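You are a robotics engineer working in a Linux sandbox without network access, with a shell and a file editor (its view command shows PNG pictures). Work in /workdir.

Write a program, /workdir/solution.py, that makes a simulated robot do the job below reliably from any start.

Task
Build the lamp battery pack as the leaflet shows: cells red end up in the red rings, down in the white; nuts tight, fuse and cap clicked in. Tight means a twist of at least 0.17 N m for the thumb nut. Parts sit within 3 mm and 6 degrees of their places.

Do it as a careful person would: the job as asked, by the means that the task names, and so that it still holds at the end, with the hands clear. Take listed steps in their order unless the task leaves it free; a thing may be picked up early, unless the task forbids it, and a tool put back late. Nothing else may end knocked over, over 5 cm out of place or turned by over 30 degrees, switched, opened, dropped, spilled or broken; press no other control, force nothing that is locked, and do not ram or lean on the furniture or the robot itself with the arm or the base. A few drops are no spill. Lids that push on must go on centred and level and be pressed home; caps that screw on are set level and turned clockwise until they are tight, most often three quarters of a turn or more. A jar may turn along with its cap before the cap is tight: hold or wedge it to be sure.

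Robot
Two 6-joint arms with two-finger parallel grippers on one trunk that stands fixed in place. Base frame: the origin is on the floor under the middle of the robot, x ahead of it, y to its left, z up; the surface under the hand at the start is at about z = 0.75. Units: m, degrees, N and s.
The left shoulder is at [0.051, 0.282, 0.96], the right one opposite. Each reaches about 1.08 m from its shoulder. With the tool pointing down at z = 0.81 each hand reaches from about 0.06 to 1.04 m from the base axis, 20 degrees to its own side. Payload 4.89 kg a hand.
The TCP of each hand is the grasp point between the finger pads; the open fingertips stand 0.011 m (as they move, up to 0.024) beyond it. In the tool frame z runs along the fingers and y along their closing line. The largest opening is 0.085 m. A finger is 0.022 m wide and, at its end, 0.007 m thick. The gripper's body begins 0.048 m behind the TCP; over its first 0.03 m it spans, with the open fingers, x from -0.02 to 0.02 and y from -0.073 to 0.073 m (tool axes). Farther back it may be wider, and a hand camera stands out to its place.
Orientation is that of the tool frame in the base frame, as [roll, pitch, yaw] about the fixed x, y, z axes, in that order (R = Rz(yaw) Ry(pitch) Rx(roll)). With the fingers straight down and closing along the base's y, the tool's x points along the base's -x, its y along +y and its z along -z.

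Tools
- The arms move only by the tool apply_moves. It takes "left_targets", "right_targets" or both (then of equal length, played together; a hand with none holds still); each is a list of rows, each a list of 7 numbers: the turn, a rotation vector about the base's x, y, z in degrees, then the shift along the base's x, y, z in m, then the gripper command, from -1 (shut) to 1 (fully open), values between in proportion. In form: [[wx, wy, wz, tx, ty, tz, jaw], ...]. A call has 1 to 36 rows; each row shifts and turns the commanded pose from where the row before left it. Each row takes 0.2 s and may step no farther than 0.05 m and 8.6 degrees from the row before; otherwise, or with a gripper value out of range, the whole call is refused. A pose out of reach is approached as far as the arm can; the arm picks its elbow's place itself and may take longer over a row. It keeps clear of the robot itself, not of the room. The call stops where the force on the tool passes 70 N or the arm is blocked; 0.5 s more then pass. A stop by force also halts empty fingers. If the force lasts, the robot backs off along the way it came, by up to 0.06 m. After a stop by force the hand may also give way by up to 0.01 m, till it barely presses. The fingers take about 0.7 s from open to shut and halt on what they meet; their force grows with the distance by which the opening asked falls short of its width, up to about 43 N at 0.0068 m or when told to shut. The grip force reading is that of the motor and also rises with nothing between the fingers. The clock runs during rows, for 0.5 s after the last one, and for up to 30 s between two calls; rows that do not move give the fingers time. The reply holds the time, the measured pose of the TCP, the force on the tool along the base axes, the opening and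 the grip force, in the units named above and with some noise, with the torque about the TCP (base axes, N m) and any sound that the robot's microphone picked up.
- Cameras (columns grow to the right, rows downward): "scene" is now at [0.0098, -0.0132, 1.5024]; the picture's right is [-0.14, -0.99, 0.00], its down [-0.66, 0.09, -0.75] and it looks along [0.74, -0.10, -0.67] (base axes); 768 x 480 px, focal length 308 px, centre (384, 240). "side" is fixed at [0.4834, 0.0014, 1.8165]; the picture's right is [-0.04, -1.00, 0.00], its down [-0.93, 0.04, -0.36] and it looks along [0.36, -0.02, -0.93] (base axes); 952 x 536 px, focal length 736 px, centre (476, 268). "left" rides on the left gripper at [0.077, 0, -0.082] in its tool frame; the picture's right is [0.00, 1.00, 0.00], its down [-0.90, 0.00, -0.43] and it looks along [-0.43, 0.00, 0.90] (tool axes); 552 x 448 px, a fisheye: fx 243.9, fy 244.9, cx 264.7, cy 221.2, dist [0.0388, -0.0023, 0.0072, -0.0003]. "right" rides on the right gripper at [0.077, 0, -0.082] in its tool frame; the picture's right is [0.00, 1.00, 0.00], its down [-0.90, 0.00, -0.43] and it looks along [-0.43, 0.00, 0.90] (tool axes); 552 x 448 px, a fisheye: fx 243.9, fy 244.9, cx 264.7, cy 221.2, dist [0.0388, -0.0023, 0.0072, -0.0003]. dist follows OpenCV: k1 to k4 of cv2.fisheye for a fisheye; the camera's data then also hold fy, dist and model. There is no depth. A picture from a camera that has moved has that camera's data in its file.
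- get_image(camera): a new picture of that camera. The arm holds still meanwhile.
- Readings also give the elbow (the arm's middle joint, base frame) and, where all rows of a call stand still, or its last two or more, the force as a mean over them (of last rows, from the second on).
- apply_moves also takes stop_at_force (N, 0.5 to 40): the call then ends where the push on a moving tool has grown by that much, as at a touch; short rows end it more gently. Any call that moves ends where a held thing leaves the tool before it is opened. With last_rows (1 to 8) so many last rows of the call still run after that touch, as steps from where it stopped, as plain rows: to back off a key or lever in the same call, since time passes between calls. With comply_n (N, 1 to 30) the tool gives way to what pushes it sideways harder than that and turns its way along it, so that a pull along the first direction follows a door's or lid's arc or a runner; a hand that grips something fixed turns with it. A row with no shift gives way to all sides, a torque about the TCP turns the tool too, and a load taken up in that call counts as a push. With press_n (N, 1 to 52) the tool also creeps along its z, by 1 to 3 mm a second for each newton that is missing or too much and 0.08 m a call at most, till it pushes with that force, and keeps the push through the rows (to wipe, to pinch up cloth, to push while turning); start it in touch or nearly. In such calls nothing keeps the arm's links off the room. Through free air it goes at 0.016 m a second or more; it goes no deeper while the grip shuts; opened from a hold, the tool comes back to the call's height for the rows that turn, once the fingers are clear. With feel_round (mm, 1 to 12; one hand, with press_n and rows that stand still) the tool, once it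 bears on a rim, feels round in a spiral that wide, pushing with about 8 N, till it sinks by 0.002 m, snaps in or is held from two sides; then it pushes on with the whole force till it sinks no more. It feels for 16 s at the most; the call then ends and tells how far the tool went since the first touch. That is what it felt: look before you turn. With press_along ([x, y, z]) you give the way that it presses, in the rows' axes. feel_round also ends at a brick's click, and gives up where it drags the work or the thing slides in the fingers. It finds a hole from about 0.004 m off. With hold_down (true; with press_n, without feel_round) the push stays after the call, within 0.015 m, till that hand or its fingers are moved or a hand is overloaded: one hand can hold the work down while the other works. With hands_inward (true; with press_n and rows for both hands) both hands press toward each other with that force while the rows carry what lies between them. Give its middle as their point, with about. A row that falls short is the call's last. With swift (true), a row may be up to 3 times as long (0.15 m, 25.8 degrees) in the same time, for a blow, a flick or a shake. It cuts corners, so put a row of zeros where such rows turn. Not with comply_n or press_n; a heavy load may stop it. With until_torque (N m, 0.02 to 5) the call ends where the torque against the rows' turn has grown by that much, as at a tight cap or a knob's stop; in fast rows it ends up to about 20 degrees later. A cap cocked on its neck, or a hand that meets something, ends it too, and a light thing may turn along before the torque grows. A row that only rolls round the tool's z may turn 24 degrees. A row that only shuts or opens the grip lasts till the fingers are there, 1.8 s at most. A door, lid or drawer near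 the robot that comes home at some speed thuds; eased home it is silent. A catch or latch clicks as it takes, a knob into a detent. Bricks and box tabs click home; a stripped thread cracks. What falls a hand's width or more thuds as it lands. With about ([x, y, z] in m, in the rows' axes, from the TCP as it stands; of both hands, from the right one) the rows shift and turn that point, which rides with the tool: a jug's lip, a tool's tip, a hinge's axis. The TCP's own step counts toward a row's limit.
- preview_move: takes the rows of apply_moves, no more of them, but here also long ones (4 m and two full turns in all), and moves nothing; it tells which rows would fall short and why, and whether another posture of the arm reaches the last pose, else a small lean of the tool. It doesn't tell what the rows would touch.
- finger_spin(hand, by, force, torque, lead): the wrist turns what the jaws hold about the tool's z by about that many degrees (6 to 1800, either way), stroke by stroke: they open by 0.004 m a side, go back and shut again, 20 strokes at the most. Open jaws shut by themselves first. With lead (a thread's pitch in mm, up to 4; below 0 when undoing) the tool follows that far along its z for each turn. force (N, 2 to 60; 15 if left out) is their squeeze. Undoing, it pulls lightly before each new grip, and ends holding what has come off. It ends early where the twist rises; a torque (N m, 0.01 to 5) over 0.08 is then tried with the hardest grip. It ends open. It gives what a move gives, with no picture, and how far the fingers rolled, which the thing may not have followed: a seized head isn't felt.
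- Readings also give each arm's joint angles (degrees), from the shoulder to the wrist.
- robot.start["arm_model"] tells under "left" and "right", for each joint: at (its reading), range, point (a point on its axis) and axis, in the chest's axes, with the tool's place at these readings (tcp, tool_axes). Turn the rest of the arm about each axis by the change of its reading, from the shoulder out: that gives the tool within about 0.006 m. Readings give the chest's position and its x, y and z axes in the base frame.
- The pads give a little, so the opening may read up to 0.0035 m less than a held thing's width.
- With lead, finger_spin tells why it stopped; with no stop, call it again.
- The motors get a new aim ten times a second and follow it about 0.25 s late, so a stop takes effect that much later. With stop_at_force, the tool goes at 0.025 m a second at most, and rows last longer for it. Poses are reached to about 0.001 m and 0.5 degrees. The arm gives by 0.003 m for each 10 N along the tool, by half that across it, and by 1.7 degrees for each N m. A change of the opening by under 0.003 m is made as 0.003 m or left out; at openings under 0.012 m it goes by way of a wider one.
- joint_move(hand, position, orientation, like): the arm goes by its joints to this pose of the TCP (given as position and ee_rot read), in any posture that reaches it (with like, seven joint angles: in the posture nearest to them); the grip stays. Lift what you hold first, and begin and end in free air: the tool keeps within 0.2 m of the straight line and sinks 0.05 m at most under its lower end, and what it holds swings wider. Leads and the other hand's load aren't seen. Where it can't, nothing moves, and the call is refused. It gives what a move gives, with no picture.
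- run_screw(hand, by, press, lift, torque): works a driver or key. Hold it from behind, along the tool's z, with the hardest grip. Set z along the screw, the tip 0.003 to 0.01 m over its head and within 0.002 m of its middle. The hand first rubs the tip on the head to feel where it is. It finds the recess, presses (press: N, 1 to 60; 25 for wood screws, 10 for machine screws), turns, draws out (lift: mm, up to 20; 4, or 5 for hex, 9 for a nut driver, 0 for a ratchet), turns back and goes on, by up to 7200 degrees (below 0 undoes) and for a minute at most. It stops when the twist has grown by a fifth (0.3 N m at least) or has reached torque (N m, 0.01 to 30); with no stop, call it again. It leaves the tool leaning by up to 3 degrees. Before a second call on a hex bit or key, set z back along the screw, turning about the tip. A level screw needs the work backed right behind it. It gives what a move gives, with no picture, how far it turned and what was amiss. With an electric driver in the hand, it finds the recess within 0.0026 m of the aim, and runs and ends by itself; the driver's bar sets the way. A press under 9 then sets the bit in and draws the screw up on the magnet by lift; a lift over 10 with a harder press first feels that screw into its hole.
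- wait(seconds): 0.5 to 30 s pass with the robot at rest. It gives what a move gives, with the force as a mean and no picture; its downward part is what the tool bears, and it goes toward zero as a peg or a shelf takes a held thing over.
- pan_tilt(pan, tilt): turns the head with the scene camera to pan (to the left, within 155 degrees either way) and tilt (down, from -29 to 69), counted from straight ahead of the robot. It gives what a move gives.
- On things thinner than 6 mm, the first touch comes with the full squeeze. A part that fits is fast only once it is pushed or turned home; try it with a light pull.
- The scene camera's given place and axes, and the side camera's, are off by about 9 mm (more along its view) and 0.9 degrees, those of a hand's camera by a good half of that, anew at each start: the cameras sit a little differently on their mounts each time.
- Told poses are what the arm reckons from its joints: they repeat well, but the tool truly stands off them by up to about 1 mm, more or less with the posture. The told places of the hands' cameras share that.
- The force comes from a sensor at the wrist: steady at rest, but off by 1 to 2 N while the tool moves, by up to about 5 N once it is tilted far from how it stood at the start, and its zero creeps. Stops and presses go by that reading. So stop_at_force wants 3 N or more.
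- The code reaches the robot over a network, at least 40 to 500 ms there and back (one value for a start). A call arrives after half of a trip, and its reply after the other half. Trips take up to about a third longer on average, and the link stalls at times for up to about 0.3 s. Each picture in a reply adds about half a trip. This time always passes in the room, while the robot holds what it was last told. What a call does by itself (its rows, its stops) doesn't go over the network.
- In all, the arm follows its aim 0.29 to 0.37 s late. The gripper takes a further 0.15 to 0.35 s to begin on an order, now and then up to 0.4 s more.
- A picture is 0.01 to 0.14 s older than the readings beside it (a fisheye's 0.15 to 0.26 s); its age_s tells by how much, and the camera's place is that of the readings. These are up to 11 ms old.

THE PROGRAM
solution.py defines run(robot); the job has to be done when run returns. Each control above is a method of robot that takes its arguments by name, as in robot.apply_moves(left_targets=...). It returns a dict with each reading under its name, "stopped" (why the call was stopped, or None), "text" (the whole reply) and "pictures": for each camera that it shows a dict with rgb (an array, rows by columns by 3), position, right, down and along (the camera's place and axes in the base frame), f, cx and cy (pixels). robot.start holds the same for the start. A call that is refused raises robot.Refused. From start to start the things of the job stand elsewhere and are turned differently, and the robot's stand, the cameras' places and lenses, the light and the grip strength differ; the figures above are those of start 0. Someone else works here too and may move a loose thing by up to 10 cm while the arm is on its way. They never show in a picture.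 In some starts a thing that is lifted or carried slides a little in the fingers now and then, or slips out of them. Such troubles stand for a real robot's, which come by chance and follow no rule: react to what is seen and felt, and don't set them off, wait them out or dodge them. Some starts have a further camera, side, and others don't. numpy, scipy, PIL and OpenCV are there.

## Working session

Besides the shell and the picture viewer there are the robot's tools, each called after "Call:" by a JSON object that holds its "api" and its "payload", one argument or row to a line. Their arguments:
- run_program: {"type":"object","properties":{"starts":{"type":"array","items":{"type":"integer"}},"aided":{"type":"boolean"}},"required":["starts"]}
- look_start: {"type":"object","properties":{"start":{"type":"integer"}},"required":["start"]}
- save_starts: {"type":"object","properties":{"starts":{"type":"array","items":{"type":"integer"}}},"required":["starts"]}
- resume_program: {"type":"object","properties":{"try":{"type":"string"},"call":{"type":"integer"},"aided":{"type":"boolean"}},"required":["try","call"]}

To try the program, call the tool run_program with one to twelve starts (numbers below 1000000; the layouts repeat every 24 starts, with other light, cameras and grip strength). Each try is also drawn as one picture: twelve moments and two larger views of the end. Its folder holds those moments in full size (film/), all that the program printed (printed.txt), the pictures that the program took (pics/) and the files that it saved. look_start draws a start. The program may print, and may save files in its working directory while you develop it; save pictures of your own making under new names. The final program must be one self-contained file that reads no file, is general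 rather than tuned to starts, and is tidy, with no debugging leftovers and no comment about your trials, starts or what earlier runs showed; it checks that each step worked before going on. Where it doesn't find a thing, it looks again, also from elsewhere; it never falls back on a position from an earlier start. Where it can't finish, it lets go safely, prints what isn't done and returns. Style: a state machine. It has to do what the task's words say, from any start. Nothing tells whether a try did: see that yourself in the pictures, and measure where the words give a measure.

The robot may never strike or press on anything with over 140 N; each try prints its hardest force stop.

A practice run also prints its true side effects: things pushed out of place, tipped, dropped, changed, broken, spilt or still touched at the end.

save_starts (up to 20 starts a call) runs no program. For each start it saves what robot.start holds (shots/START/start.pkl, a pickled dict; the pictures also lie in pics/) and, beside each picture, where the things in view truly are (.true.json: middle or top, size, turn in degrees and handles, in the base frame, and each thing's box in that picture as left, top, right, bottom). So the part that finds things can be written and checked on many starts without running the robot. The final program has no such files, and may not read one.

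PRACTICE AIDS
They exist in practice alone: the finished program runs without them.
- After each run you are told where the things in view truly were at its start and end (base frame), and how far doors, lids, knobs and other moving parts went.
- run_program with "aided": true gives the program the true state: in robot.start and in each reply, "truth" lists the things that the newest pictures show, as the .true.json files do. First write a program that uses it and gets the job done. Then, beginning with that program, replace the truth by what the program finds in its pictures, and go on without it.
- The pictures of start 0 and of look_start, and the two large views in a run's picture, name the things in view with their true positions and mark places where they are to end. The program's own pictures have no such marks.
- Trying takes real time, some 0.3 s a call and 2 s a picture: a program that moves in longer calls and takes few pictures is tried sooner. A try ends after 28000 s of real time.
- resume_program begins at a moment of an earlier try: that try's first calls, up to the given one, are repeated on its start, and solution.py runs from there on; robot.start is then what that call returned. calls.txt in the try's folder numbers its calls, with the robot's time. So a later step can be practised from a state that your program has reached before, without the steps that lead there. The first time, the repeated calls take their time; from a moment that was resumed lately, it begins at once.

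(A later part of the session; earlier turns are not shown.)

```bash
cd /workdir && cat src/45_vision.py src/47_find.py
```

```text
# --------------------------------------------------------------------------- measuring parts

WEIGHTS = {"black": 0.6, "white": 0.15, "steel": 0.6, "": 0.0}   # how telling the dull paints are


class Trace:
    """Points on a part's outline, and where one picture shows that outline."""

    def __init__(self, part, view, others, reach):
        self.view = view
        eye = transform(inverse(part.T), view.eye)
        points, tangents = map(np.concatenate, zip(*(s.outline(eye, part.kind.spacing) for s in part.kind.solids)))
        pixels = view.project(transform(part.T, points))
        normals = unit(view.project(transform(part.T, points + 1e-4 * tangents)) - pixels)[:, ::-1] * (1, -1)

        # An outline point counts where it is in plain sight and has different paints on its two sides.
        own = part.solids()
        solids = own + list(others) + view.gripper(1.2 * MM)
        depth, index = cast(solids, view.eye, view.rays(pixels + normals * np.array([-0.5, 0, 0.5])[:, None, None]))
        distance = np.linalg.norm(points - eye, axis=1)
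        paints = np.array([s.paint for s in solids] + [""])[index]
        mine = (index >= 0) & (index < len(own))
        keep = view.frames(pixels, reach + 4) & (depth[1] > distance - 0.5 * MM) & (paints[0] != paints[2]) \
            & (mine[0] | mine[2]) & (mine | (depth > distance - 1.5 * MM)).all(0)
        points, pixels, normals, paints, mine = points[keep], pixels[keep], normals[keep], paints[:, keep], mine[:, keep]

        # The change of paint along the normal gives the edge roughly; the change of colour there gives it finely.
        steps = np.arange(-reach - 1, reach + 1.01, 0.5)
        line = pixels[:, None] + normals[:, None] * steps[:, None]
        lead = np.zeros(line.shape[:2])
        for paint in set(paints.ravel()) - {""}:
            lead += ((paints[0] == paint) * 1.0 - (paints[2] == paint))[:, None] * view.suits(paint, line)
        fall = lead[:, :-4] - lead[:, 4:]
        best = np.argmax(fall * np.exp(-0.5 * (steps[2:-2] / (1.5 * reach)) ** 2), 1)
        offset, steps = steps[2:-2][best], np.arange(-2.5, 2.51, 0.5)
        greyless = 0.8 * np.isin(paints, list(HUES)).any(0)[:, None]
        picture = view.light
        for _ in range(2):
            light = sample(picture, pixels[:, None] + normals[:, None] * (offset[:, None] + steps)[..., None])
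            contrast = light[:, -3:].mean(1) - light[:, :3].mean(1)
            lighter = contrast.mean(1)
            contrast -= greyless * lighter[:, None]
            change = np.einsum("nsc,nc->ns", light[:, 2:] - light[:, :-2], unit(contrast)).clip(0) ** 2 + 1e-12
            offset = offset + change @ steps[1:-1] / change.sum(1)
        found = (fall[np.arange(len(best)), best] > 0.18) & (np.abs(offset) < reach + 1)

        self.expected = len(points)
        self.points, self.normals = points[found], normals[found]
        self.seen = (pixels + normals * offset[:, None])[found]
        self.darkward = -(lighter / (light.mean((1, 2)) + 0.01)).clip(-1, 1)[found]

    def misses(self, T, bloom=0.0):
        """How many pixels the outline of a part at pose T lies off the one seen."""
        return ((self.view.project(transform(T, self.points)) - self.seen) * self.normals).sum(1) + bloom * self.darkward


def adjust(place, doubt, part, views, others, reaches):
    """Lays a part's outline on the pictures by changing the numbers that place() takes, each within its doubt.

    Returns the share of the outline that is then met.
    """
    x = np.zeros(len(doubt) + 1)
    for reach in reaches:
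        traces = [Trace(part, view, others, reach) for view in views]
        slack = 0.4 + 0.15 * reach

        def residuals(x):
            place(x[:-1] * doubt)
            scaled = [(t.misses(part.T, x[-1]) / slack, 0.3 + len(t.points) / 100) for t in traces]
            return np.concatenate([np.sign(r) * np.sqrt(np.log1p(r * r) / share) for r, share in scaled] + [x])

        x = least_squares(residuals, x, diff_step=1e-3, max_nfev=8, method="trf").x
        place(x[:-1] * doubt)
    met = sum((np.abs(t.misses(part.T, x[-1])) < 1).sum() for t in traces)
    return met / max(10, sum(t.expected for t in traces))


def nudged(T, change, axes=UPRIGHT):
    """A pose shifted (first three numbers) and turned (last three) about its own origin."""
    return pose(T[:3, 3] + axes @ change[:3], turn(axes @ change[3:], 1) @ T[:3, :3])


def fit(part, views, others, shift, lean, reaches=(5, 3, 2), axes=UPRIGHT):
    """Refines a part's pose, which is in doubt by shift (mm) and lean (degrees) along and about the axes."""
    start = part.T

    def place(change):
        part.T = nudged(start, change, axes)
        if part.kind.main.round:
            part.T = pose(part.position, swing(start[:3, 2], part.axis) @ start[:3, :3])

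    return adjust(place, np.r_[np.ones(3) * shift * MM, np.ones(3) * lean], part, views, others, reaches)


def evidence(part, views, others):
    """How much of the pictures a part explains: a sum over its pixels, and the share of its main paint that is met."""
    own, total, met = part.solids() + [mark.moved(part.T) for mark in part.kind.marks], 0.0, []
    for view in views:
        hull = view.project(transform(part.T, part.kind.skin))
        low, high = hull.min(0), hull.max(0)
        step = max(1.0, (high - low).max() / 40)
        pixels = np.mgrid[low[0]:high[0]:step, low[1]:high[1]:step].reshape(2, -1).T
        pixels = pixels[view.frames(pixels)]
        if len(pixels):
            index = cast(own + list(others) + view.gripper(2 * MM), view.eye, view.rays(pixels))[1]
            for k, solid in enumerate(own):
                suits = view.suits(solid.paint, pixels[index == k])
                total += WEIGHTS.get(solid.paint, 1.0) * (2 * suits - 1).sum() * step ** 2
                if k == 0 and len(suits) > 12:
                    met.append(suits.mean())
    return total, np.mean(met or 0)


def track(part, view, others, closing):
    """The pose of a held part in one picture. It may have slid down between the pads, which close along the given line."""
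    across = unit(cross(closing, EZ))
    axes = np.stack([across, closing, cross(across, closing)], 1)
    near = Part(part.kind, part.T)
    met = fit(near, [view], others, (0.4, 0.15, 2.5), (0.3, 0.5, 1.0 if part.kind is COVER else 0.3), axes=axes)
    if met < 0.5 and part.kind is not CIRCUIT:
        far = max((Part(part.kind, shifted(part.T, -by * MM * axes[:, 2])) for by in range(4, 25, 4)),
                  key=lambda slid: evidence(slid, [view], others)[0])
        if fit(far, [view], others, (0.7, 0.15, 3), (0.3, 0.5, 1), (6, 3, 2), axes) > met + 0.2 \
                and evidence(far, [view], others)[0] > evidence(near, [view], others)[0] + 350:
            return far.T
    return near.T


# --------------------------------------------------------------------------- the holder and the cameras

RING_CENTRES = np.array([(x, y, 0) for x, y, _ in RINGS]) * MM
RING_MATCH = 0.36


def spot_rings(view, span, yaws):
    """The best match of the holder's rings near the jig's origin: its score and the rings' middles."""
    xs, ys = (np.arange(-s, s, MM) for s in span)
    plane = np.stack(np.meshgrid(xs, ys, [0.0], indexing="ij"), -1)[:, :, 0]
    picture = sample(view.rgb, view.project(plane)).astype(np.float32)
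    maps = {"red": np.maximum(picture[..., 0] - picture[..., 1], 0), "white": picture.min(2)}
    patch = np.stack(np.meshgrid(np.arange(-42, 43), np.arange(-58, 59), indexing="ij"), -1) * MM
    best = (-2, None)
    for yaw, scale in itertools.product(yaws, (0.94, 0.97, 1, 1.03, 1.06)):
        centres = RING_CENTRES @ turn(EZ, yaw).T * scale
        score = 0
        for paint, image in maps.items():
            rings = centres[[p == paint for _, _, p in RINGS], :2]
            radius = np.linalg.norm(patch[:, :, None] - rings, axis=-1).min(-1) / scale
            score += cv2.matchTemplate(image, np.float32(ramp(np.abs(radius - 10.8 * MM), 2 * MM, MM)), cv2.TM_CCOEFF_NORMED) / 2
        i, j = np.unravel_index(score.argmax(), score.shape)
        if score[i, j] > best[0]:
            best = (score[i, j], centres + plane[i + 42, j + 58])
    return best


def find_holder(view):
    """Sets the hand's jig frame roughly, from one picture."""
    score, centres = spot_rings(view, (0.25, 0.4), range(-20, 21, 5))
    if score > RING_MATCH:
        yaw = heading(centres[:4].mean(0) - centres[4:].mean(0))
        view.hand.jig = view.hand.jig @ pose(centres.mean(0), turn(EZ, yaw))
        view.settle()
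    return score > RING_MATCH


def calibrate(hand, views):
    """Finds the camera's mount, the jig's frame and the holder's grey from pictures of the empty holder."""
    def setter():
        mount, jig = hand.mount, hand.jig

        def place(change):
            hand.mount = mount @ nudged(pose(), change[:6])
            hand.jig = jig @ nudged(pose(), np.r_[change[6:9], 0, 0, change[9]])
            for view in views:
                view.settle()
        return place

    matches = [(view, *spot_rings(view, (0.08, 0.09), (-4, 0, 4))) for view in views]
    pixels = [(view, view.project(centres)) for view, score, centres in matches if score > RING_MATCH]
    if len(pixels) < 4:
        return False
    doubt, place = np.array([0.01] * 3 + [1] * 3 + [0.02, 0.02, 0.05 * MM, 5]), setter()

    def residuals(x):
        place(x * doubt)
        return np.concatenate([(view.project(RING_CENTRES) - seen).ravel() for view, seen in pixels] + [x])

    x = least_squares(residuals, np.zeros(10), loss="soft_l1").x
    bare = np.array(list(itertools.product((-30, -15, 15, 30), (-70, -55, 55, 70), (0,)))) * MM
    hand.grey = np.median(np.concatenate([sample(v.rgb, v.project(bare))[v.sees(bare)] for v in views]), 0) / HOLDER_GREY
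    place(x * doubt)
    return adjust(setter(), doubt, Part(HOLDER, pose()), views, FIXTURES, (3, 2, 1.5)) > 0.6


# --------------------------------------------------------------------------- finding parts

VOXEL = 4 * MM
WHOLE_TABLE = (np.array([-0.44, -0.6, TABLE_LEVEL + 3 * MM]), np.array([0.32, 0.6, 0.085]))


def climb(score, positions, rotations, shift, lean, rounds=5, brood=360):
    """The pose with the best score, by random steps that shrink from round to round."""
    random = np.random.default_rng(0)
    for scale in 0.6 ** np.arange(rounds):
        parents = np.arange(brood) % len(positions)
        fresh = (np.arange(brood) >= len(positions))[:, None] * scale
        positions = positions[parents] + random.normal(size=(brood, 3)) * shift * fresh
        rotations = Rotation.from_rotvec(random.normal(size=(brood, 3)) * lean * fresh, True).as_matrix() @ rotations[parents]
        best = np.argsort(-score(positions, rotations))[:12]
        positions, rotations = positions[best], rotations[best]
    return pose(positions[0], rotations[0])


def scattered(cloud, positions, rotations):
    """A cloud of points at each of many poses."""
    return cloud @ rotations.transpose(0, 2, 1) + positions[:, None]


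def guesses(kind, centre, views):
    """Poses that fill a kind's paint about a point: standing and lying, flat and askew, either way up."""
    main = kind.main
    clouds = {solid.paint: solid.moved(inverse(main.T)).skin(solid.half.max() / 2.5)
              for solid in kind.solids[:2 if kind is PLATE else 1]}
    shift = main.half.max() / 4 * np.array([1, 1, 0.6])
    ground = BOARD_LEVEL if (np.abs(centre[:2]) < FIXTURES[1].half[:2] - kind.radius).all() else TABLE_LEVEL

    def score(positions, rotations):
        total = 0
        for paint, cloud in clouds.items():
            points = scattered(cloud, positions, rotations).astype(np.float32)
            sunk = np.maximum(ground - points[..., 2].min(1), 0)
            total += np.mean([view.suits(paint, view.project(points)).mean(1) for view in views], 0) - 30 * sunk
        return total

    for attitude in kind.attitudes:
        rotations = np.array([turn(EZ, yaw) @ attitude for yaw in range(-90, 90, 15)])
        poses = [climb(score, np.tile(centre, (12, 1)), rotations, shift, (0, 0, 10))]
        poses.append(climb(score, poses[0][None, :3, 3], poses[0][None, :3, :3], shift / 3, 20))
        if kind is FUSE:   # its body is nearly square
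            poses.append(pose(poses[0][:3, 3], turn(EZ, 90) @ poses[0][:3, :3]))
        for T, flip in itertools.product(poses, [UPRIGHT] if kind.wide else [UPRIGHT, INVERTED]):
            yield Part(kind, T @ pose(rotation=flip) @ inverse(main.T))


def refit(part, views, others, shift):
    """Fits a resting part, which counts as flat unless leaning suits the pictures clearly better."""
    flat, askew = Part(part.kind, part.levelled()), Part(part.kind, part.T)
    met = 0.0
    if part.lean < 30:
        met, part.T = fit(flat, views, others, shift, (0.3, 0.3, 2 * shift)), flat.T
    if met < 0.9:
        leaning = [fit(askew, views, others, shift, 15, reaches) for reaches in ((6, 4), (4, 3, 2))][-1]
        if leaning > met + (0.15 if part.kind is CAP else 0.07):
            part.T, met = askew.T, leaning
    return met


def credit(part, views, others, shift):
    """Fits a guess at a part and tells how well it then accounts for the pictures; zero if it can't be so."""
    kind, flat = part.kind, part.lean < 1
    outlined = fit(part, views, others, shift, (0.3, 0.3, 2 * shift) if flat else 2.5 * shift)
    total, painted = evidence(part, views, others)
    bore = 4 * MM * (kind is NUT)   # a nut may sit round a stud or a peg
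    ground = [solid for solid in others if solid.half[0] > 0.02] if kind is CAP else FIXTURES[:2]
    headlong = kind is CIRCUIT and part.axis[2] < -0.9   # it stands only in a slot, the right way up
    if headlong or clearance(part.position[None], others) < -bore or outlined < 0.2 or painted < 0.25:
        return 0.0
    unsunk = ramp(clearance(part.skin(), ground), -6 * MM, -1.5 * MM)
    weight = 0.2 if kind in (COVER, CAP) else 1   # their outlines say little about which way up they are
    return (total + min(0.03 * total, 50) * part.axis[2]) * outlined ** weight * unsunk * (1 if flat else 0.85)


def identify(kinds, centre, views, others):
    """The part that best accounts for a patch of paint about a point, or None."""
    views = sorted((v for v in views if v.sees(centre[None], others)[0]), key=lambda v: np.linalg.norm(v.eye - centre))[:7]
    credits = {}
    for kind in kinds if len(views) > 1 else ():
        weighed = [(*evidence(part, views, others), part) for part in guesses(kind, centre, views)]
        parts = [part for _, painted, part in sorted(weighed, key=lambda entry: -entry[0]) if painted > 0.25]
        flat, askew = [p for p in parts if p.lean < 1], [p for p in parts if p.lean >= 1]
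        credits.update({part: credit(part, views, others, 6) for part in flat[:2 if kind.main.round else 4] + askew[:2]})
    if max(credits.values(), default=0) <= 0:
        return None
    best = max(credits, key=credits.get)
    frame = best.kind.main.T
    for R in best.kind.lookalikes:
        twin = Part(best.kind, best.T @ frame @ pose(rotation=R) @ inverse(frame))
        credits[twin] = credit(twin, views, others, 4)
    part = max(credits, key=credits.get)
    outlined = refit(part, views, others, 4)
    return part if outlined > 0.42 and outlined * evidence(part, views, others)[1] > 0.2 else None


def discover(wanted, views, others, region=WHOLE_TABLE):
    """Finds loose parts in a region. Wanted is a list of kinds, one entry for each part that is looked for."""
    wanted, others, found = list(wanted), list(others), []
    voxels = np.mgrid[tuple(slice(a, b, VOXEL) for a, b in zip(*region))].astype(np.float32)
    shape, voxels = voxels.shape[1:], voxels.reshape(3, -1).T
    paints = list(dict.fromkeys(kind.main.paint for kind in KINDS if kind in wanted))
    votes, framed = np.zeros((len(paints), len(voxels)), np.float32), np.zeros(len(voxels), np.float32)
    for view in views:
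        near = np.flatnonzero(np.linalg.norm(voxels - view.eye, axis=1) < 0.45)
        pixels = view.project(voxels[near])
        inside = view.frames(pixels)
        near, (columns, rows) = near[inside], pixels[inside].round().astype(int).T
        framed[near] += 1
        for tally, paint in zip(votes, paints):
            tally[near] += view.tint(paint)[rows, columns] / 255

    for tally, paint in zip(votes, paints):
        likely = np.flatnonzero(tally > np.maximum(1.5, 0.3 * framed))
        likely = likely[np.min([s.distance(voxels[likely]) for s in others], 0) > (5 * MM if paint == "knob" else MM)]
        if not len(likely):
            continue
        seen = np.array([view.sees(voxels[likely], others) for view in views])
        suits = np.array([view.suits(paint, view.project(voxels[likely])) for view in views])
        filled = np.zeros(len(voxels), np.float32)
        filled[likely] = ramp((suits * seen).sum(0) / (seen.sum(0) + 1), 0.35, 0.85)
        failures = 0
        while failures < 6 and (kinds := [k for k in KINDS if k in wanted and k.main.paint == paint]):
            size = min(kind.main.half.max() for kind in kinds)
            dense = ndimage.gaussian_filter(filled.reshape(shape), 0.4 * size / VOXEL, mode="constant").ravel()
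            if filled.max() < 0.2:
                break
            centre = voxels[dense.argmax()].astype(float)
            part = identify(kinds, centre, views, others)
            spent = np.linalg.norm(voxels[likely] - centre, axis=1) < (0.5 if part else 1.3) * size
            if part:
                spent |= np.min([s.distance(voxels[likely]) for s in part.solids()], 0) < 2 * VOXEL
                wanted.remove(part.kind)
                others += part.solids()
                found.append(part)
            failures += part is None
            filled[likely[spent]] = 0
    return found


def find_leaflet(views, others):
    """The leaflet that leans behind the board, known by its white lower margin over the table; or None."""
    face = LEAFLET.main.T[:3, :3]
    along, up = np.linspace(-0.2, 0.2, 21), np.linspace(0.015, 0.075, 5)
    inner, outer = (np.array([(0, y, 5 * MM + inset) for y in along] + [(0, s * (0.21 - inset), z) for s in (1, -1) for z in up]) @ face.T
                    for inset in (4 * MM, -5 * MM))
    views = [view for view in views if view.eye[0] > -0.12]

    def score(positions, rotations):
        total = 0
        for view, (cloud, sign) in itertools.product(views, ((inner, 1), (outer, -1))):
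            pixels = view.project(scattered(cloud, positions, rotations))
            total += sign * (view.suits("white", pixels) * view.frames(pixels)).sum(1)
        return total

    grid = np.array(list(itertools.product(np.arange(0.17, 0.26, 0.012), np.arange(-0.3, 0.3, 0.012), [TABLE_LEVEL])))
    leaflet = Part(LEAFLET, climb(score, grid, np.tile(UPRIGHT, (len(grid), 1, 1)), (0.01, 0.01, 0), (0, 0, 5), 6, 600))
    outlined = fit(leaflet, views, others, (5, 5, 1), (0.1, 3, 2), (8, 5, 3))
    return leaflet if outlined > 0.25 else None
```

```bash
cd /workdir && cat src/30_arm.py src/40_camera.py dev/tail.py
```

```text
# --------------------------------------------------------------------------- the arms

SIDES = {"left": 1, "right": -1}
SHOULDER = np.array([0.06, 0.42, 0.0])   # left arm's base in the chest's frame
UPPER_ARM, FOREARM, WRIST_ASIDE, WRIST_AHEAD, TOOL_LENGTH = 0.425, 0.392, 0.134, 0.1, 0.242
JOINT_LOW = np.array([-165, -90, 12, -60, 25, -171])
JOINT_HIGH = np.array([165, 108, 158, 265, 155, 171])
FULL_OPENING = 0.085
PAD_HALF_WIDTH = 0.011
FINGERS_DOWN = np.diag([-1.0, 1.0, -1.0])


def tool_rotation(yaw, tilt=0.0):
    """Fingers down, tilted about their closing line towards the heading yaw."""
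    return turn(EZ, yaw) @ turn(EY, -tilt) @ FINGERS_DOWN


def fingertip_reach(opening):
    """How far the fingertips stand beyond the TCP."""
    return math.sqrt(0.0575 ** 2 - (opening / 2 - 0.0057) ** 2) - 0.0333


@functools.lru_cache(None)
def gripper_solids(opening_mm):
    """The fingers, and the body behind them, in the tool's frame."""
    half, tip = opening_mm / 2, fingertip_reach(opening_mm * MM) / MM
    fingers, body = [], [box(40, 76, (-110, -48)), box((-55, -20), 34, (-125, -78)), rod(82, (-200, -108))]
    for s in (1, -1):
        fingers += [box(22, (s * half, s * (half + 7)), (tip - 38, tip)),
                    box(15, (s * (half + 7), s * (half + 13)), (tip - 42, tip - 7))]
        body.append(box(28, (s * half, s * (half + 35)), (tip - 58, tip - 41)))
        for width, a, b in ((28, (half + 27, tip - 53), (57, -80)), (39, (half + 7, tip - 58), (13, -88))):
            start, end = np.array([0, s * a[0], a[1]]), np.array([0, s * b[0], b[1]])
            link = box(width, 17, (0, np.linalg.norm(end - start)))
            body.append(link.moved(pose(start * MM, swing(EZ, unit(end - start)))))
    return fingers, body


@functools.lru_cache(None)
def gripper_points(opening_mm):
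    fingers, body = gripper_solids(opening_mm)
    camera = box((40, 102), 36, (-135, -76))
    tips = [(x, s * opening_mm * MM / 2, fingertip_reach(opening_mm * MM))
            for x in np.linspace(-PAD_HALF_WIDTH, PAD_HALF_WIDTH, 15) for s in (1, -1)]
    return (np.concatenate([s.skin(5.5 * MM) for s in fingers] + [tips]),
            np.concatenate([s.skin(14 * MM) for s in body + [camera]]))


class Kinematics:
    """Closed-form kinematics of one arm, elbow up; the right arm mirrors the left."""

    def __init__(self, side, chest):
        self.mirror = np.array([1.0, SIDES[side], 1.0])
        self.base = np.asarray(chest) * self.mirror + SHOULDER

    def joints(self, T):
        """Joint angles for a tool pose; None where the links don't reach."""
        x, z = T[:3, 0] * self.mirror, T[:3, 2] * self.mirror
        wrist = T[:3, 3] * self.mirror - TOOL_LENGTH * z - self.base
        bearing = math.atan2(wrist[1], wrist[0]) + math.asin(min(1, WRIST_ASIDE / math.hypot(*wrist[:2])))
        ahead = np.array([math.cos(bearing), math.sin(bearing), 0])
        aside = np.array([-ahead[1], ahead[0], 0])
        axis = unit(cross(z, aside))
        end = wrist - WRIST_AHEAD * axis
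        r, h = end @ ahead, end[2]
        bend = (r * r + h * h - UPPER_ARM ** 2 - FOREARM ** 2) / (2 * UPPER_ARM * FOREARM)
        if abs(bend) > 1:
            return None
        q3 = math.acos(bend)
        q2 = math.atan2(r, h) - math.atan2(FOREARM * math.sin(q3), UPPER_ARM + FOREARM * bend)
        q4 = q2 + q3 - math.atan2(-axis[2], axis @ ahead)
        return np.degrees([-bearing, q2, q3, q4, math.acos(np.clip(-z @ aside, -1, 1)),
                           math.atan2(cross(axis, x) @ z, -axis @ x)])

    def solve(self, T):
        """Joint angles well within their ranges, or None."""
        q = self.joints(T)
        return q if q is not None and (q > JOINT_LOW).all() and (q < JOINT_HIGH).all() else None

    def forward(self, q):
        """The tool's pose, and points along the middle of the forearm and the wrist."""
        ahead, aside = level(-q[0]), level(90 - q[0])
        elbow = self.base + UPPER_ARM * (turn(aside, q[1]) @ EZ)
        end = elbow + FOREARM * (turn(aside, q[1] + q[2]) @ EZ)
        axis = turn(aside, q[1] + q[2] - q[3]) @ ahead
        knuckle = end - WRIST_ASIDE * aside
        wrist = knuckle + WRIST_AHEAD * axis
        z = turn(axis, q[4]) @ -aside
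        x = turn(-z, q[5]) @ -axis
        spine = np.array([(elbow + end) / 2, end, end + 0.03 * aside, (end + knuckle) / 2, knuckle,
                          knuckle - 0.02 * axis, (knuckle + wrist) / 2, wrist, wrist - 0.02 * z]) * self.mirror
        x, z, tcp = x * self.mirror, z * self.mirror, (wrist + TOOL_LENGTH * z) * self.mirror
        return pose(tcp, np.stack([x, cross(z, x), z], 1)), spine


# --------------------------------------------------------------------------- pictures


class Lens:
    """A hand camera's fisheye."""

    def __init__(self, picture):
        self.focal = float(picture["f"]), float(picture["fy"])
        self.centre = float(picture["cx"]), float(picture["cy"])
        self.size = np.array(picture["rgb"].shape[1::-1])
        self.dist = [float(k) for k in picture["dist"]]
        self.angles = np.linspace(0, 1.5, 300)
        self.radii = self.radius(self.angles)

    def radius(self, angle):
        (k1, k2, k3, k4), square = self.dist, angle * angle
        return angle * (1 + square * (k1 + square * (k2 + square * (k3 + square * k4))))

    def project(self, v):
        x, y, z = v[..., 0], v[..., 1], v[..., 2]
        off = np.sqrt(x * x + y * y) + 1e-12
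        scale = self.radius(np.minimum(np.arctan2(off, z), 1.5)) / off
        return np.stack([x * scale * self.focal[0] + self.centre[0], y * scale * self.focal[1] + self.centre[1]], -1)

    def rays(self, pixels):
        flat = (pixels - self.centre) / self.focal
        radius = np.hypot(flat[..., :1], flat[..., 1:]) + 1e-12
        angle = np.interp(radius, self.radii, self.angles)
        return np.concatenate([flat / radius * np.sin(angle), np.cos(angle)], -1)


def sample(image, pixels):
    """The image's values at these pixels, interpolated."""
    flat = pixels.reshape(-1, 2).astype(np.float32)
    grid = np.resize(flat, (len(flat) // 1000 + 1, 1000, 2))
    values = cv2.remap(image, grid, None, cv2.INTER_LINEAR)
    return values.reshape(-1, *image.shape[2:])[:len(flat)].reshape(*pixels.shape[:-1], *image.shape[2:])


def ramp(value, zero, one):
    return np.clip((value - zero) / (one - zero), 0, 1)


def filled_in(image, width):
    """The image with its dark gaps up to this width filled."""
    return cv2.morphologyEx(image, cv2.MORPH_CLOSE, np.ones((width, width), np.uint8))


HUES = {"red": (-25, 12), "orange": (13, 32), "gold": (30, 68), "green": (72, 145), "teal": (157, 190)}
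HOLDER_GREY = np.array([0.96, 1.0, 1.035])


class View:
    """A picture from a hand camera, and the hand's state when it was taken."""

    def __init__(self, hand, picture):
        self.hand, self.lens, self.rgb = hand, Lens(picture), picture["rgb"]
        axes = np.stack([picture[name] for name in ("right", "down", "along")], 1)
        self.told = pose(picture["position"], Rotation.from_matrix(axes).as_matrix())
        self.tool, self.opening = hand.told, hand.opening
        self.settle()

    def settle(self):
        """Takes over the hand's present calibration."""
        self.T = inverse(self.hand.jig) @ self.told @ self.hand.mount
        self.eye, self.back, self.tints = self.T[:3, 3], inverse(self.T), {}

    @property
    def light(self):
        """The picture in linear light, in which blur doesn't shift an edge."""
        return cv2.LUT(self.rgb, np.linspace(0, 1, 256, dtype=np.float32) ** 2.2)

    def project(self, points):
        back = self.back.astype(points.dtype)
        return self.lens.project(points @ back[:3, :3].T + back[:3, 3])

    def rays(self, pixels):
        return self.lens.rays(pixels) @ self.T[:3, :3].T

    def frames(self, pixels, border=4):
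        """Which pixels lie in the picture's lit circle."""
        x, y, lens = pixels[..., 0], pixels[..., 1], self.lens
        return (np.minimum(x, y) > border) & (x < lens.size[0] - 1 - border) & (y < lens.size[1] - 1 - border) \
            & ((x - lens.centre[0]) ** 2 + (y - lens.centre[1]) ** 2 < (1.06 * lens.focal[0] - border) ** 2)

    def gripper(self, grown):
        fingers, body = gripper_solids(round(self.opening / MM))
        tool = inverse(self.hand.jig) @ self.tool
        return [s.moved(tool).grown(grown) for s in fingers] + [s.moved(tool).grown(3 * grown) for s in body]

    def sees(self, points, solids=()):
        """Which points are in the picture, hidden neither by the gripper nor by these solids."""
        depth, _ = cast([*solids, *self.gripper(2 * MM)], self.eye, unit(points - self.eye))
        return self.frames(self.project(points)) & (depth > np.linalg.norm(points - self.eye, axis=-1) - MM)

    def tint(self, paint):
        """How well each pixel suits a paint, from 0 to 255."""
        if paint not in self.tints:
            colour = cv2.GaussianBlur((self.rgb / self.hand.grey).astype(np.float32), (0, 0), 0.6)
            hue, saturation, value = cv2.split(cv2.cvtColor(colour, cv2.COLOR_RGB2HSV))
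            brightest = min(1.9, 250 / self.hand.grey[1])
            if paint in HUES:
                hue = (hue + 60) % 360 - 60
                hue *= 1 - 0.28 * (hue < 70) * ramp(np.float32(self.rgb[..., 0]), 240, 254)   # clipping yellows a red
                low, high = HUES[paint]
                hued = ramp(hue, low - 3, low + 3) * ramp(hue, high + 3, high - 3)
                tint = hued * ramp(saturation, 0.33, 0.53) * ramp(saturation * value, 0.06, 0.14)
                if paint == "gold":   # a lamp's glare whitens all of a face but its rim
                    rim = hued * ramp(colour[..., 1] - colour[..., 2], 0.17 * brightest, 0.3 * brightest)
                    tint = np.maximum(tint, filled_in(rim, 55) * ramp(colour[..., 1], 0.72 * brightest, 0.85 * brightest))
            elif paint == "black":
                tint = ramp(value, 0.8, 0.35) * ramp(saturation * value, 0.2, 0.1)
            elif paint == "knob":
                tint = ramp(value, 1.1, 0.6) * ramp(filled_in(self.tint("white"), 55) / 255, 0.1, 0.4)
            elif paint == "white":
                tint = ramp(value * (1 - saturation), 0.55 * brightest, brightest)
            else:
                tint = ramp(saturation, 0.2, 0.08) * ramp(value, 0.4, 0.7)
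            self.tints[paint] = np.uint8(255 * tint)
        return self.tints[paint]

    def suits(self, paint, pixels):
        return sample(self.tint(paint), pixels) / 255


# ---------------- development hooks (not part of the final program)
import os, pickle, time, traceback, re
_KN={k.name:k for k in KINDS+(HOLDER,)}
_TN={CELL:'battery cell',CIRCUIT:'circuit board',PLATE:'contact plate',COVER:'pack cover',FUSE:'plug fuse',NUT:'thumb nut',CAP:'socket cap',HOLDER:'cell holder'}
_MAXSB,_MAXT=14,3000
class _D: quiet=False; sb=0; t0=0; n=0; job=None; state=''; t=0; y0=None; truth=[]; log=None
np.set_printoptions(precision=1,suppress=True,linewidth=200)
def _w(*a): print(*a,file=_D.log,flush=True)
def _mid(p):
    k=p.kind.skin; return transform(p.T,(k.min(0)+k.max(0))/2)
def _err(p):
    L=[t for t in _D.truth if t['name']==_TN[p.kind]]
    if not L or _D.y0 is None: return ''
    c=[np.array(t['centre'])-[0.84,_D.y0,0.788] for t in L]; k=int(np.argmin([np.linalg.norm(x-_mid(p)) for x in c]))
    return f"err {(_mid(p)-c[k])*1e3} truetilt {L[k]['tilt']} yaw {L[k]['yaw']}"
def _snap(J):
    return dict(hands=[(h.side,h.jig,h.mount,h.grey,h.asked,None if h.load is None else J.loose.index(h.load),h.grip) for h in J.hands],holder=J.holder.T,loose=[(p.kind.name,p.T) for p in J.loose],
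      seats=[None if s.part is None else s.part.T for s in J.seats],fast=[s.fast for s in J.seats],backdrop=[(s.T,s.half,s.round,s.paint) for s in J.backdrop],state=_D.state,n=_D.n,y0=_D.y0,
      part=J.loose.index(J.transfer.part) if J.transfer and J.transfer.part in J.loose else None)
def _restore(J,S):
    J.holder.T=S['holder']; J.loose=[Part(_KN[n],T) for n,T in S['loose']]; J.backdrop=[Solid(*b) for b in S['backdrop']]; J.uncalibrated=[]
    for h,(_,jig,mount,grey,asked,load,grip) in zip(J.hands,S['hands']):
        h.jig,h.mount,h.grey,h.asked,h.grip=jig,mount,grey,asked,grip; h.load=None if load is None else J.loose[load]
    for s,T in zip(J.seats,S['seats']): s.part=None if T is None else Part(s.kind,T)
    for s,f in zip(J.seats,S.get('fast',[])): s.fast=f
_call=Link.call
def _logged(self,control,**k):
    _D.n+=1
    try: r=_call(self,control,**k)
    except Setback as e: _w(_D.n,control,'REFUSED',e); raise
    if r.get('truth') is not None and control=='get_image': _D.truth=r['truth']
    if control=='get_image': _D.pic=r['pictures'][k['camera']]; return r
    _D.t=r.get('time_s',_D.t); side=k.get('hand') or [x for x in k if x.endswith('_targets')][0][:-8]; h=[h for h in _D.job.hands if h.side==side][0]
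    opts={a.replace('stop_at_force','sf'):b for a,b in k.items() if not a.endswith('_targets') and a!='press_along'}
    if control=='finger_spin': _w('stopped:',r['stopped'],'keys',{a:b for a,b in r.items() if not re.match(r'(time_s|left_|right_|chest|head|elbow|truth|text|pictures)',a)},'torque',h.reading('torque'))
    extra=[re.sub(r'stopped in row (\d+) \(\w+ hand\): the force on the tool changed.*',r'TOUCH \1',l).replace(' tool went since the first touch','').replace('; the commanded pose is now the measured one','')[:150] for l in r['text'].split('\n') if not re.match(r"(time_s|left_|right_|chest|head|elbow|truth)",l) and l.strip() and "joints allow" not in l]
    _w(f"  {_D.n} t{_D.t:.0f} {side[0]} rows{len(k.get(side+'_targets',[]))}",opts or '',h.T[:3,3]*1e3,'F',np.array(h.reading('wrist_force')),f"w{h.opening*1e3:.1f}",(f"h{_D.job.height*1e3:.1f}" if _D.state=='insert' else ''),extra or '')
    return r
Link.call=_logged
_look=Hand.look
def _looked(self):
    v=_look(self); pic=dict(_D.pic); pic['rgb']=cv2.imencode('.png',pic['rgb'])[1]
    pickle.dump(dict(pic=pic,told=v.tool,w=v.opening,cam=self.side,snap=_snap(_D.job),truth=_D.truth),open(f'v{_D.n:04d}.pkl','wb')); _w(f'  {_D.n} look'); return v
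Hand.look=_looked
_fit=fit
def fit(part,*a,**k):
    T=part.T; m=_fit(part,*a,**k)
    if _D.state not in('survey','search','calibrate') and not _D.quiet: _w(f'      fit {part.kind.name} met {m:.2f}',part.position*1e3,'moved',(part.position-T[:3,3])*1e3,rotation_vector(part.T[:3,:3]@T[:3,:3].T),_err(part))
    return m
_track=track
def track(part,view,others,*a,**k):
    _D.quiet=True; T=_track(part,view,others,*a,**k); q=Part(part.kind,T); m=_fit(Part(part.kind,T),[view],others,0.01,0.01,(2,)); _D.quiet=False
    _w(f'      track {part.kind.name} met {m:.2f}',q.position*1e3,'moved',(q.position-part.position)*1e3,rotation_vector(T[:3,:3]@part.T[:3,:3].T),_err(q)); return T
def _wrap(name):
    f=getattr(Job,name)
    def g(self):
        _D.state=name; t=time.process_time()
        if name=='choose': pickle.dump(_snap(self),open(f's{_D.n:04d}.pkl','wb'))
        _w(f'== {name} at call {_D.n} t{_D.t:.0f}')
        try: nxt=f(self)
        except Setback as e:
            _w('!! SETBACK',e); _D.sb+=1
            if _D.sb>_MAXSB: raise RuntimeError('dev: too many setbacks')
            raise
        if _D.t-_D.t0>_MAXT: raise RuntimeError('dev: too long')
        if name=='choose' and nxt.__name__=='approach':
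            t=self.transfer; _w(f'   PLAN {t.part.kind.name} {t.hand.side}',t.start[:3,3]*1e3,'->',t.goal[:3,3]*1e3,'seat' if self.seat else 'DRAG' if t.drags else 'rest',f'cost {t.cost:.1f} tilts',[round(angle_between((T@t.hold)[:3,2],-EZ)) for T in (t.start,t.goal)],'camera',round(heading((t.goal@t.hold)[:3,0])),'hold',t.hold[:3,3]*1e3)
        if name in('survey','search'): _w('   missing',[k.name for k in self.missing])
        return nxt
    g.__name__=name; setattr(Job,name,g)
for _n in 'calibrate survey search choose approach grasp carry set_down insert release press tighten verify recover finish stow inspect drag'.split():
    if hasattr(Job,_n): _wrap(_n)
_DROP={}
_travel=Hand.travel
def _dropping(self,T,solids,opening=None):
    k=self.load.kind if self.load else None
    if _D.state=='carry' and _D.rng.random()<_DROP.get(k,0):
        _DROP[k]=0; way=self.route(self.T,T,self.opening,solids,transform(self.grip,k.skin)); n=int(len(way)*_D.rng.random()**2)
        if n: self.go(way[:n])
        _w('EXP drop',k.name,self.load.position*1e3); self.set_opening(self.pinched+0.006); self.follow([],rest=3); self.set_opening(0); self.check_load()
    return _travel(self,T,solids,opening)
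Hand.travel=_dropping
def run(robot):
    _D.rng=np.random.default_rng(int(np.sum(robot.start['pictures']['left']['rgb'],dtype=np.int64)))
    _D.log=open('dev.log','w'); J=_D.job=Job(robot)
    P=[t for t in robot.start.get('truth',[]) if t['name']=='contact plate']
    if P: _D.y0=P[0]['centre'][1]+0.22
    if robot.start['time_s']>5:
        S=pickle.load(open(open('/workdir/dev/resume.txt').read().strip(),'rb')); _restore(J,S); _D.n=S['n']; _D.t=_D.t0=robot.start['time_s']; _D.y0=S['y0']; Job.calibrate=Job.choose
    if os.path.exists('/workdir/dev/exp.py'): exec(open('/workdir/dev/exp.py').read(),globals())
    try: J.run()
    except Exception: _w(traceback.format_exc()); print(traceback.format_exc()[-300:])
    _w('cpu',time.process_time())
```

```bash
cd /workdir && cat dev/fuse.sh dev/fuse2.sh dev/seg.sh dev/plans.sh; ls runs | tail -14; dev/fuse.sh runs/018_start* 2>&1 | cut -c1-220 | head -60
```

```text
#!/bin/bash
for r in "$@"; do [ -f $r/dev.log ] && awk -v r=${r#runs/} -v k="${K:-fuse}" '/PLAN/{p=($0~"PLAN " k)} /^== /{st=$2; if(p&&st=="insert")printf "\n%s ",r; if(p&&st=="press")printf " PRESS"} p&&st=="insert"&&/track/{match($0,/err \[[^]]*\]/); e=substr($0,RSTART+4,RLENGTH-4); gsub(/ +/," ",e); match($0,/met [0-9.]+ \[[^]]*\]/); q=substr($0,RSTART+4,RLENGTH-4)} p&&st=="insert"&&/rows/&&(/TOUCH/||/press_n.: [135]/){match($0,/ h[-0-9.]+/); h=substr($0,RSTART+2,RLENGTH-2); if(/TOUCH/){printf "%s T%s",e,h; e=""} else printf " p%s%s",h,($0~/snap/?"*":"")}' $r/dev.log; done; echo
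for r in "$@"; do awk -v r=${r#runs/} '/PLAN/{p=($0~"PLAN fuse.*seat"); if(p){match($0,/fuse [lr]/); side=substr($0,RSTART+5,1); match($0,/tilts \[[^]]*\]/); tl=substr($0,RSTART+6,RLENGTH-6); n=0}} /^== /{st=$2} p&&st=="grasp"&&/fit fuse/{match($0,/err \[[^]]*\]/); split(substr($0,RSTART+5,RLENGTH-6),e," "); ez=e[3]; match($0,/met [0-9.]+ \[[^]]*\]/); split(substr($0,RSTART+10,RLENGTH-11),q," "); z=q[3]} p&&st=="grasp"&&/sf.: 3/{t=($0~/TOUCH/); match($0,/\} \[[^]]*\]/); split(substr($0,RSTART+3,RLENGTH-4),u," "); tz=u[3]; g=1} p&&g==1&&st=="grasp"&&/rows1 /{match($0,/\[[^]]*\] F \[[^]]*\]/); s=substr($0,RSTART,RLENGTH); gsub(/[][F]/," ",s); split(s,u," "); cz=u[3]; fz=u[6]; g=0} p&&st=="insert"&&/track/&&++n==2{match($0,/err \[[^]]*\]/); split(substr($0,RSTART+5,RLENGTH-6),e," "); print r,side,tl,"z",z,"zerr",ez,"touch",t,tz,"shut",cz,"F",fz,"yerr",e[2],"zerr",e[3]}' $r/dev.log; done
#!/bin/bash
# seg.sh run from to : compact log between two calls
awk -v a=$2 -v b=$3 '/^== /{c=$5} /^  [0-9]+ /{c=$1} c>=a&&c<=b' runs/$1/dev.log | grep -v "look$\|^stopped\|fit cover\|fit holder\|== choose" | sed -e "s/{'hand.*1.0}/SPIN/" -e "s/'stops so far[^']*',\? \?//" -e 's/  */ /g' -e 's/\[ /[/g' -e "s/'//g" -e 's/ t[0-9]* [lr] rows/ r/' -e 's/moved/mv/' -e 's/ at call.*//' -e 's/truetilt/tt/' -e 's/press_n/pn/' -e 's/\[\]//' | cut -c1-${W:-130}
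#!/bin/bash
# plans.sh run [from-call] [to-call]: plans, searches and setbacks
awk -v a=${2:-0} -v b=${3:-99999} '/^== /{c=$5; st=$2; if(st=="search"&&c>=a&&c<=b)print c, "search"} (/PLAN|SETBACK|missing \[.+\]|DRAG|EXP/)&&c>=a&&c<=b{print c, $0} (st=="approach"||st=="grasp")&&/ fit /&&c>=a&&c<=b&&ENVIRON["V"]{print "    ",$0}' runs/$1/dev.log | sed -e 's/  */ /g' -e 's/\[ /[/g' -e "s/'//g" -e 's/\.[0-9]\([] ]\)/\1/g' | cut -c1-170
017_start6
017_start8
018_start24
018_start31
018_start33
018_start35
018_start38
018_start40
018_start41
018_start42
018_start43
018_start44
018_start45
018_start46

018_start24 [-0.2 1.8 -0.7] T7.3 T7.1 T5.3 p2.4 p-3.0*
018_start31 [ 0.6 1.5 -0.8] T6.9 p6.4 p5.5 p-7.8 PRESS PRESS PRESS PRESS PRESS PRESS PRESS PRESS PRESS
018_start31 [ 0.9 0. -0.3] T5.7 p3.5 p-1.9*
018_start33 [ 0.6 2.4 -1.1] T7.1 T7.2 T7.1 T7.3 T7.2 T7.3 T4.9 p-1.1*
018_start35 [ 0.3 1.6 -0.7] T7.0 p6.7 p5.9 p-10.0
018_start35 [ 0.6 1.2 -0.7] T7.2 T7.0 p6.6 p3.3 p-5.2 PRESS PRESS PRESS
018_start38 [-0.3 -0.3 -0.3] T5.9 p2.2 p-1.1*
018_start40 [ 0.2 0.7 -2.1] T4.6 p2.1 p-3.1*
018_start41 [ 1.2 3.2 -0.5] T8.0 T7.9 T5.6 p-0.2*
018_start42 [-0.4 1.4 -1.6] T6.9 p6.5 p-4.0 p-7.6 PRESS PRESS PRESS
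018_start42 [-0.2 2.1 -1.6] T6.9 p6.4 p-5.0 p-6.8
018_start42 [-0.2 2.1 -1.1] T7.4 T7.6 T4.9 p-1.0*
018_start43 [-0.3 2.5 -0.8] T7.4 T7.3 T7.3 T7.3 T7.4 T7.1 T5.3 p3.1 p-4.3*
018_start44 [ 0.6 0.9 -0.5] T5.0 p-0.2*
018_start45 [-0.3 1.1 -0.6] T6.3 p5.4 p-1.5*
018_start46 [ 0.4 -0. -0.2] T5.8 p-0.8*
```

```bash
cd /workdir && dev/fuse.sh runs/01[5-7]_start* 2>&1 | cut -c1-200 | grep -c . ; dev/fuse.sh runs/01[5-7]_start* 2>&1 | cut -c1-160 | grep " T.* T" ; echo CAP; K=socket dev/fuse.sh runs/01[6-8]_start* 2>&1 | cut -c1-160 | grep " T.* T"
```

```text
18
015_start11 [-0.2 2.9 -0.9] T7.8 T7.8 T6.2 p5.4 p-0.9*
015_start23 [ 0.9 2. -0.4] T7.7 T8.0 T6.2 p2.9 p-3.7*
015_start7 [ 0. 2.3 -0.7] T7.6 T7.3 T5.4 p2.9 p-2.7*
015_start9 [-0.3 2.7 -1.2] T7.7 T7.4 T5.7 p3.3 p-3.3*
017_start2 [ 0.4 1.9 -1.2] T7.2 T7.1 T7.1 T7.1 T7.0 T7.0 T5.2 p-0.8*
017_start3 [ 1. 2.4 -0.8] T7.8 T7.6 T6.1 p4.0 p-1.7*
017_start4 [ 0.8 3.4 -0.6] T7.4 T7.5 T7.5 T7.5 T7.2 T7.5 T5.5 p2.8 p-1.7*
CAP
017_start23 [-0.7 0. 2.6] T8.2 T4.2 p3.0*
017_start6 [-0.5 0.1 2.1] T7.1 T4.0 p2.4*
018_start33 [ 0.1 -0.5 2. ] T6.8 T6.8 T7.4 T6.9 T3.1 p2.9 p2.1*
018_start40 [ 0.1 -0. 1.7] T7.1 T6.7 T6.9 T7.5 T7.7 T3.3 p2.0*
018_start41 [-1.5 -0.2 2.2] T8.8 T8.2 T9.4 T9.0 T8.3 T4.3 p4.0 p1.4*
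018_start43 [-0.3 0.3 2.8] T7.7 T4.1 p3.8 p2.4*
```

```bash
cd /workdir && K=circuit dev/fuse.sh runs/01[67]_start* 2>&1 | cut -c1-160 | grep . ; for r in 018_start31 018_start35 018_start24; do echo "--- $r"; dev/plans.sh $r 250 | cut -c1-120 | uniq -f1 -c | head -50; done
```

```text
017_start10 
017_start12 
017_start13 
017_start2 
017_start23 
017_start3 [ 0.5 0.8 24.9] T44.8[ 1.5 0.7 23.3] T43.6[ 1.2 1.2 23.3] T43.7
017_start3 
017_start4 
017_start5 
017_start6 
--- 018_start31
      1 253 PLAN circuit board left [-89 201 5] -> [0 80 12] seat cost 0 tilts [15, 15] camera 180 hold [-18 0. 39]
      1 274 PLAN fuse left [-70 272 -21] -> [-240. 9 -35. ] rest cost 10 tilts [0, 0] camera 180 hold [0. -22 -4. ]
      1 293 PLAN fuse left [-240 9 -37] -> [-265 9 -37] DRAG cost 0 tilts [0, 0] camera -90 hold [0. -26 -0]
      1 301 search
      1 313 PLAN fuse right [-265 7 -34. ] -> [-0 -80. 7] seat cost 6 tilts [60, 30] camera -90 hold [-0. -19 19]
      1 437 search
      1 447 PLAN fuse right [8. -70 3] -> [-280. -70 -35. ] rest cost 13 tilts [8, 8] camera -150 hold [-0. -24 -10]
      1 462 PLAN fuse left [-280 -70 -37] -> [-330 -70 -37] DRAG cost 0 tilts [0, 0] camera -150 hold [0 -27. 0. ]
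      1 472 search
      1 484 PLAN fuse right [-331 -72 -34] -> [1 -79 7] seat cost 6 tilts [60, 30] camera -90 hold [-0. -19 19]
      1 517 PLAN contact plate right [-89 -220. -13] -> [1 0 48. ] seat cost 0 tilts [0, 0] camera -90 hold [0. 3. 25]
      1 539 PLAN cover right [132 -322 13] -> [1 0 26. ] seat cost 1 tilts [7, 8] camera -120 hold [-1 -2 66]
      1 561 PLAN thumb nut left [-225 -250 -30] -> [1 60 77] seat cost 1 tilts [0, 0] camera 165 hold [0. 0. 18]
      1 572 !! SETBACK the thumb nut has left the left hand
      1 575 search
      1 585 PLAN thumb nut left [-51 -41 -11] -> [1 60 77] seat cost 2 tilts [15, 15] camera 165 hold [5 0. -19]
      1 587 search
      1 600 PLAN thumb nut right [-54 -378 -20] -> [2 -59 77] seat cost 2 tilts [0, 0] camera -165 hold [0. 0. -19.]
      1 631 PLAN thumb nut left [-52 -41 -9] -> [1. 60 78. ] seat cost 3 tilts [48, 23] camera -120 hold [3 0. 19]
      1 636 search
      1 648 PLAN thumb nut left [-54 -41 -9] -> [1. 60 78. ] seat cost 3 tilts [45, 45] camera -105 hold [-10 0. -16]
      1 653 search
      1 666 PLAN thumb nut left [-51 -41 -10] -> [-240. 49 -26] rest cost 6 tilts [40, 0] camera 120 hold [-21 0. -1]
      1 671 PLAN thumb nut left [-48 -41 -14] -> [1. 60 78. ] seat cost 7 tilts [40, 53] camera -105 hold [15 0. 19]
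     11 673 !! SETBACK no way to fit a thumb nut
--- 018_start35
      1 255 search
      1 255 missing [circuit board]
      1 300 PLAN circuit board right [-90 202. 4] -> [0 80 12. ] seat cost 0 tilts [15, 15] camera -180 hold [-18 0. 39]
      1 304 !! SETBACK the circuit board is not between the fingers
      1 307 search
      1 319 PLAN circuit board right [-90 201 4] -> [0 80 12. ] seat cost 1 tilts [15, 15] camera -180 hold [-18 0. 39]
      1 344 PLAN fuse right [-191 30 -34] -> [-0 -80 7. ] seat cost 7 tilts [60, 30] camera -90 hold [-0. -19 19]
      1 380 search
      1 390 PLAN fuse right [5 -115 -21] -> [-240. 159 -35. ] rest cost 10 tilts [8, 8] camera -90 hold [-0. -23 7]
      1 394 PLAN fuse right [5 -115 -21] -> [-240. 159 -35. ] rest cost 10 tilts [27, 8] camera -90 hold [-0. -23 -4]
      1 412 PLAN fuse left [-238 159 -37] -> [-240. 199 -35. ] rest cost 10 tilts [0, 0] camera 105 hold [0. 25. 0.]
      1 433 PLAN fuse right [-240 199 -35] -> [0 -80 7] seat cost 7 tilts [60, 30] camera -90 hold [-0. -20 17]
      1 503 search
      1 513 PLAN fuse right [7 -68 3] -> [-280. 239 -35. ] rest cost 10 tilts [0, 0] camera 150 hold [-0. -22 -1]
      1 515 PLAN fuse right [7 -67 -0] -> [-280. 239 -35. ] rest cost 13 tilts [0, 0] camera 150 hold [-0. -25 -4]
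     11 517 !! SETBACK no way to fit a fuse
--- 018_start24
      1 251 PLAN fuse right [-103 250 -22] -> [0. -80. 7] seat cost 7 tilts [60, 30] camera -90 hold [-0. -20 17]
      1 292 PLAN contact plate right [-89 -220. -13] -> [0 0 48. ] seat cost 0 tilts [0, 0] camera -90 hold [0. 3. 25]
      1 314 PLAN cover right [67 -321 13] -> [0 0 26. ] seat cost 1 tilts [0, 0] camera -180 hold [0. 0. 65]
      1 335 PLAN thumb nut right [-82. -36 -20. ] -> [0 -59 77] seat cost 2 tilts [0, 0] camera -165 hold [0. 0. 19]
      1 367 PLAN thumb nut right [-57. -419 -26] -> [-0 60 78. ] seat cost 2 tilts [36, 7] camera -165 hold [2 0. -19]
      1 377 !! SETBACK the thumb nut has left the right hand
      1 380 search
      1 390 PLAN thumb nut right [-32 -195 -20] -> [-0 60 78. ] seat cost 2 tilts [0, 0] camera -165 hold [0. 0. -19.]
      1 411 !! SETBACK the thumb nut does not get tight
      1 428 search
      9 441 !! SETBACK no way to fit a thumb nut
```

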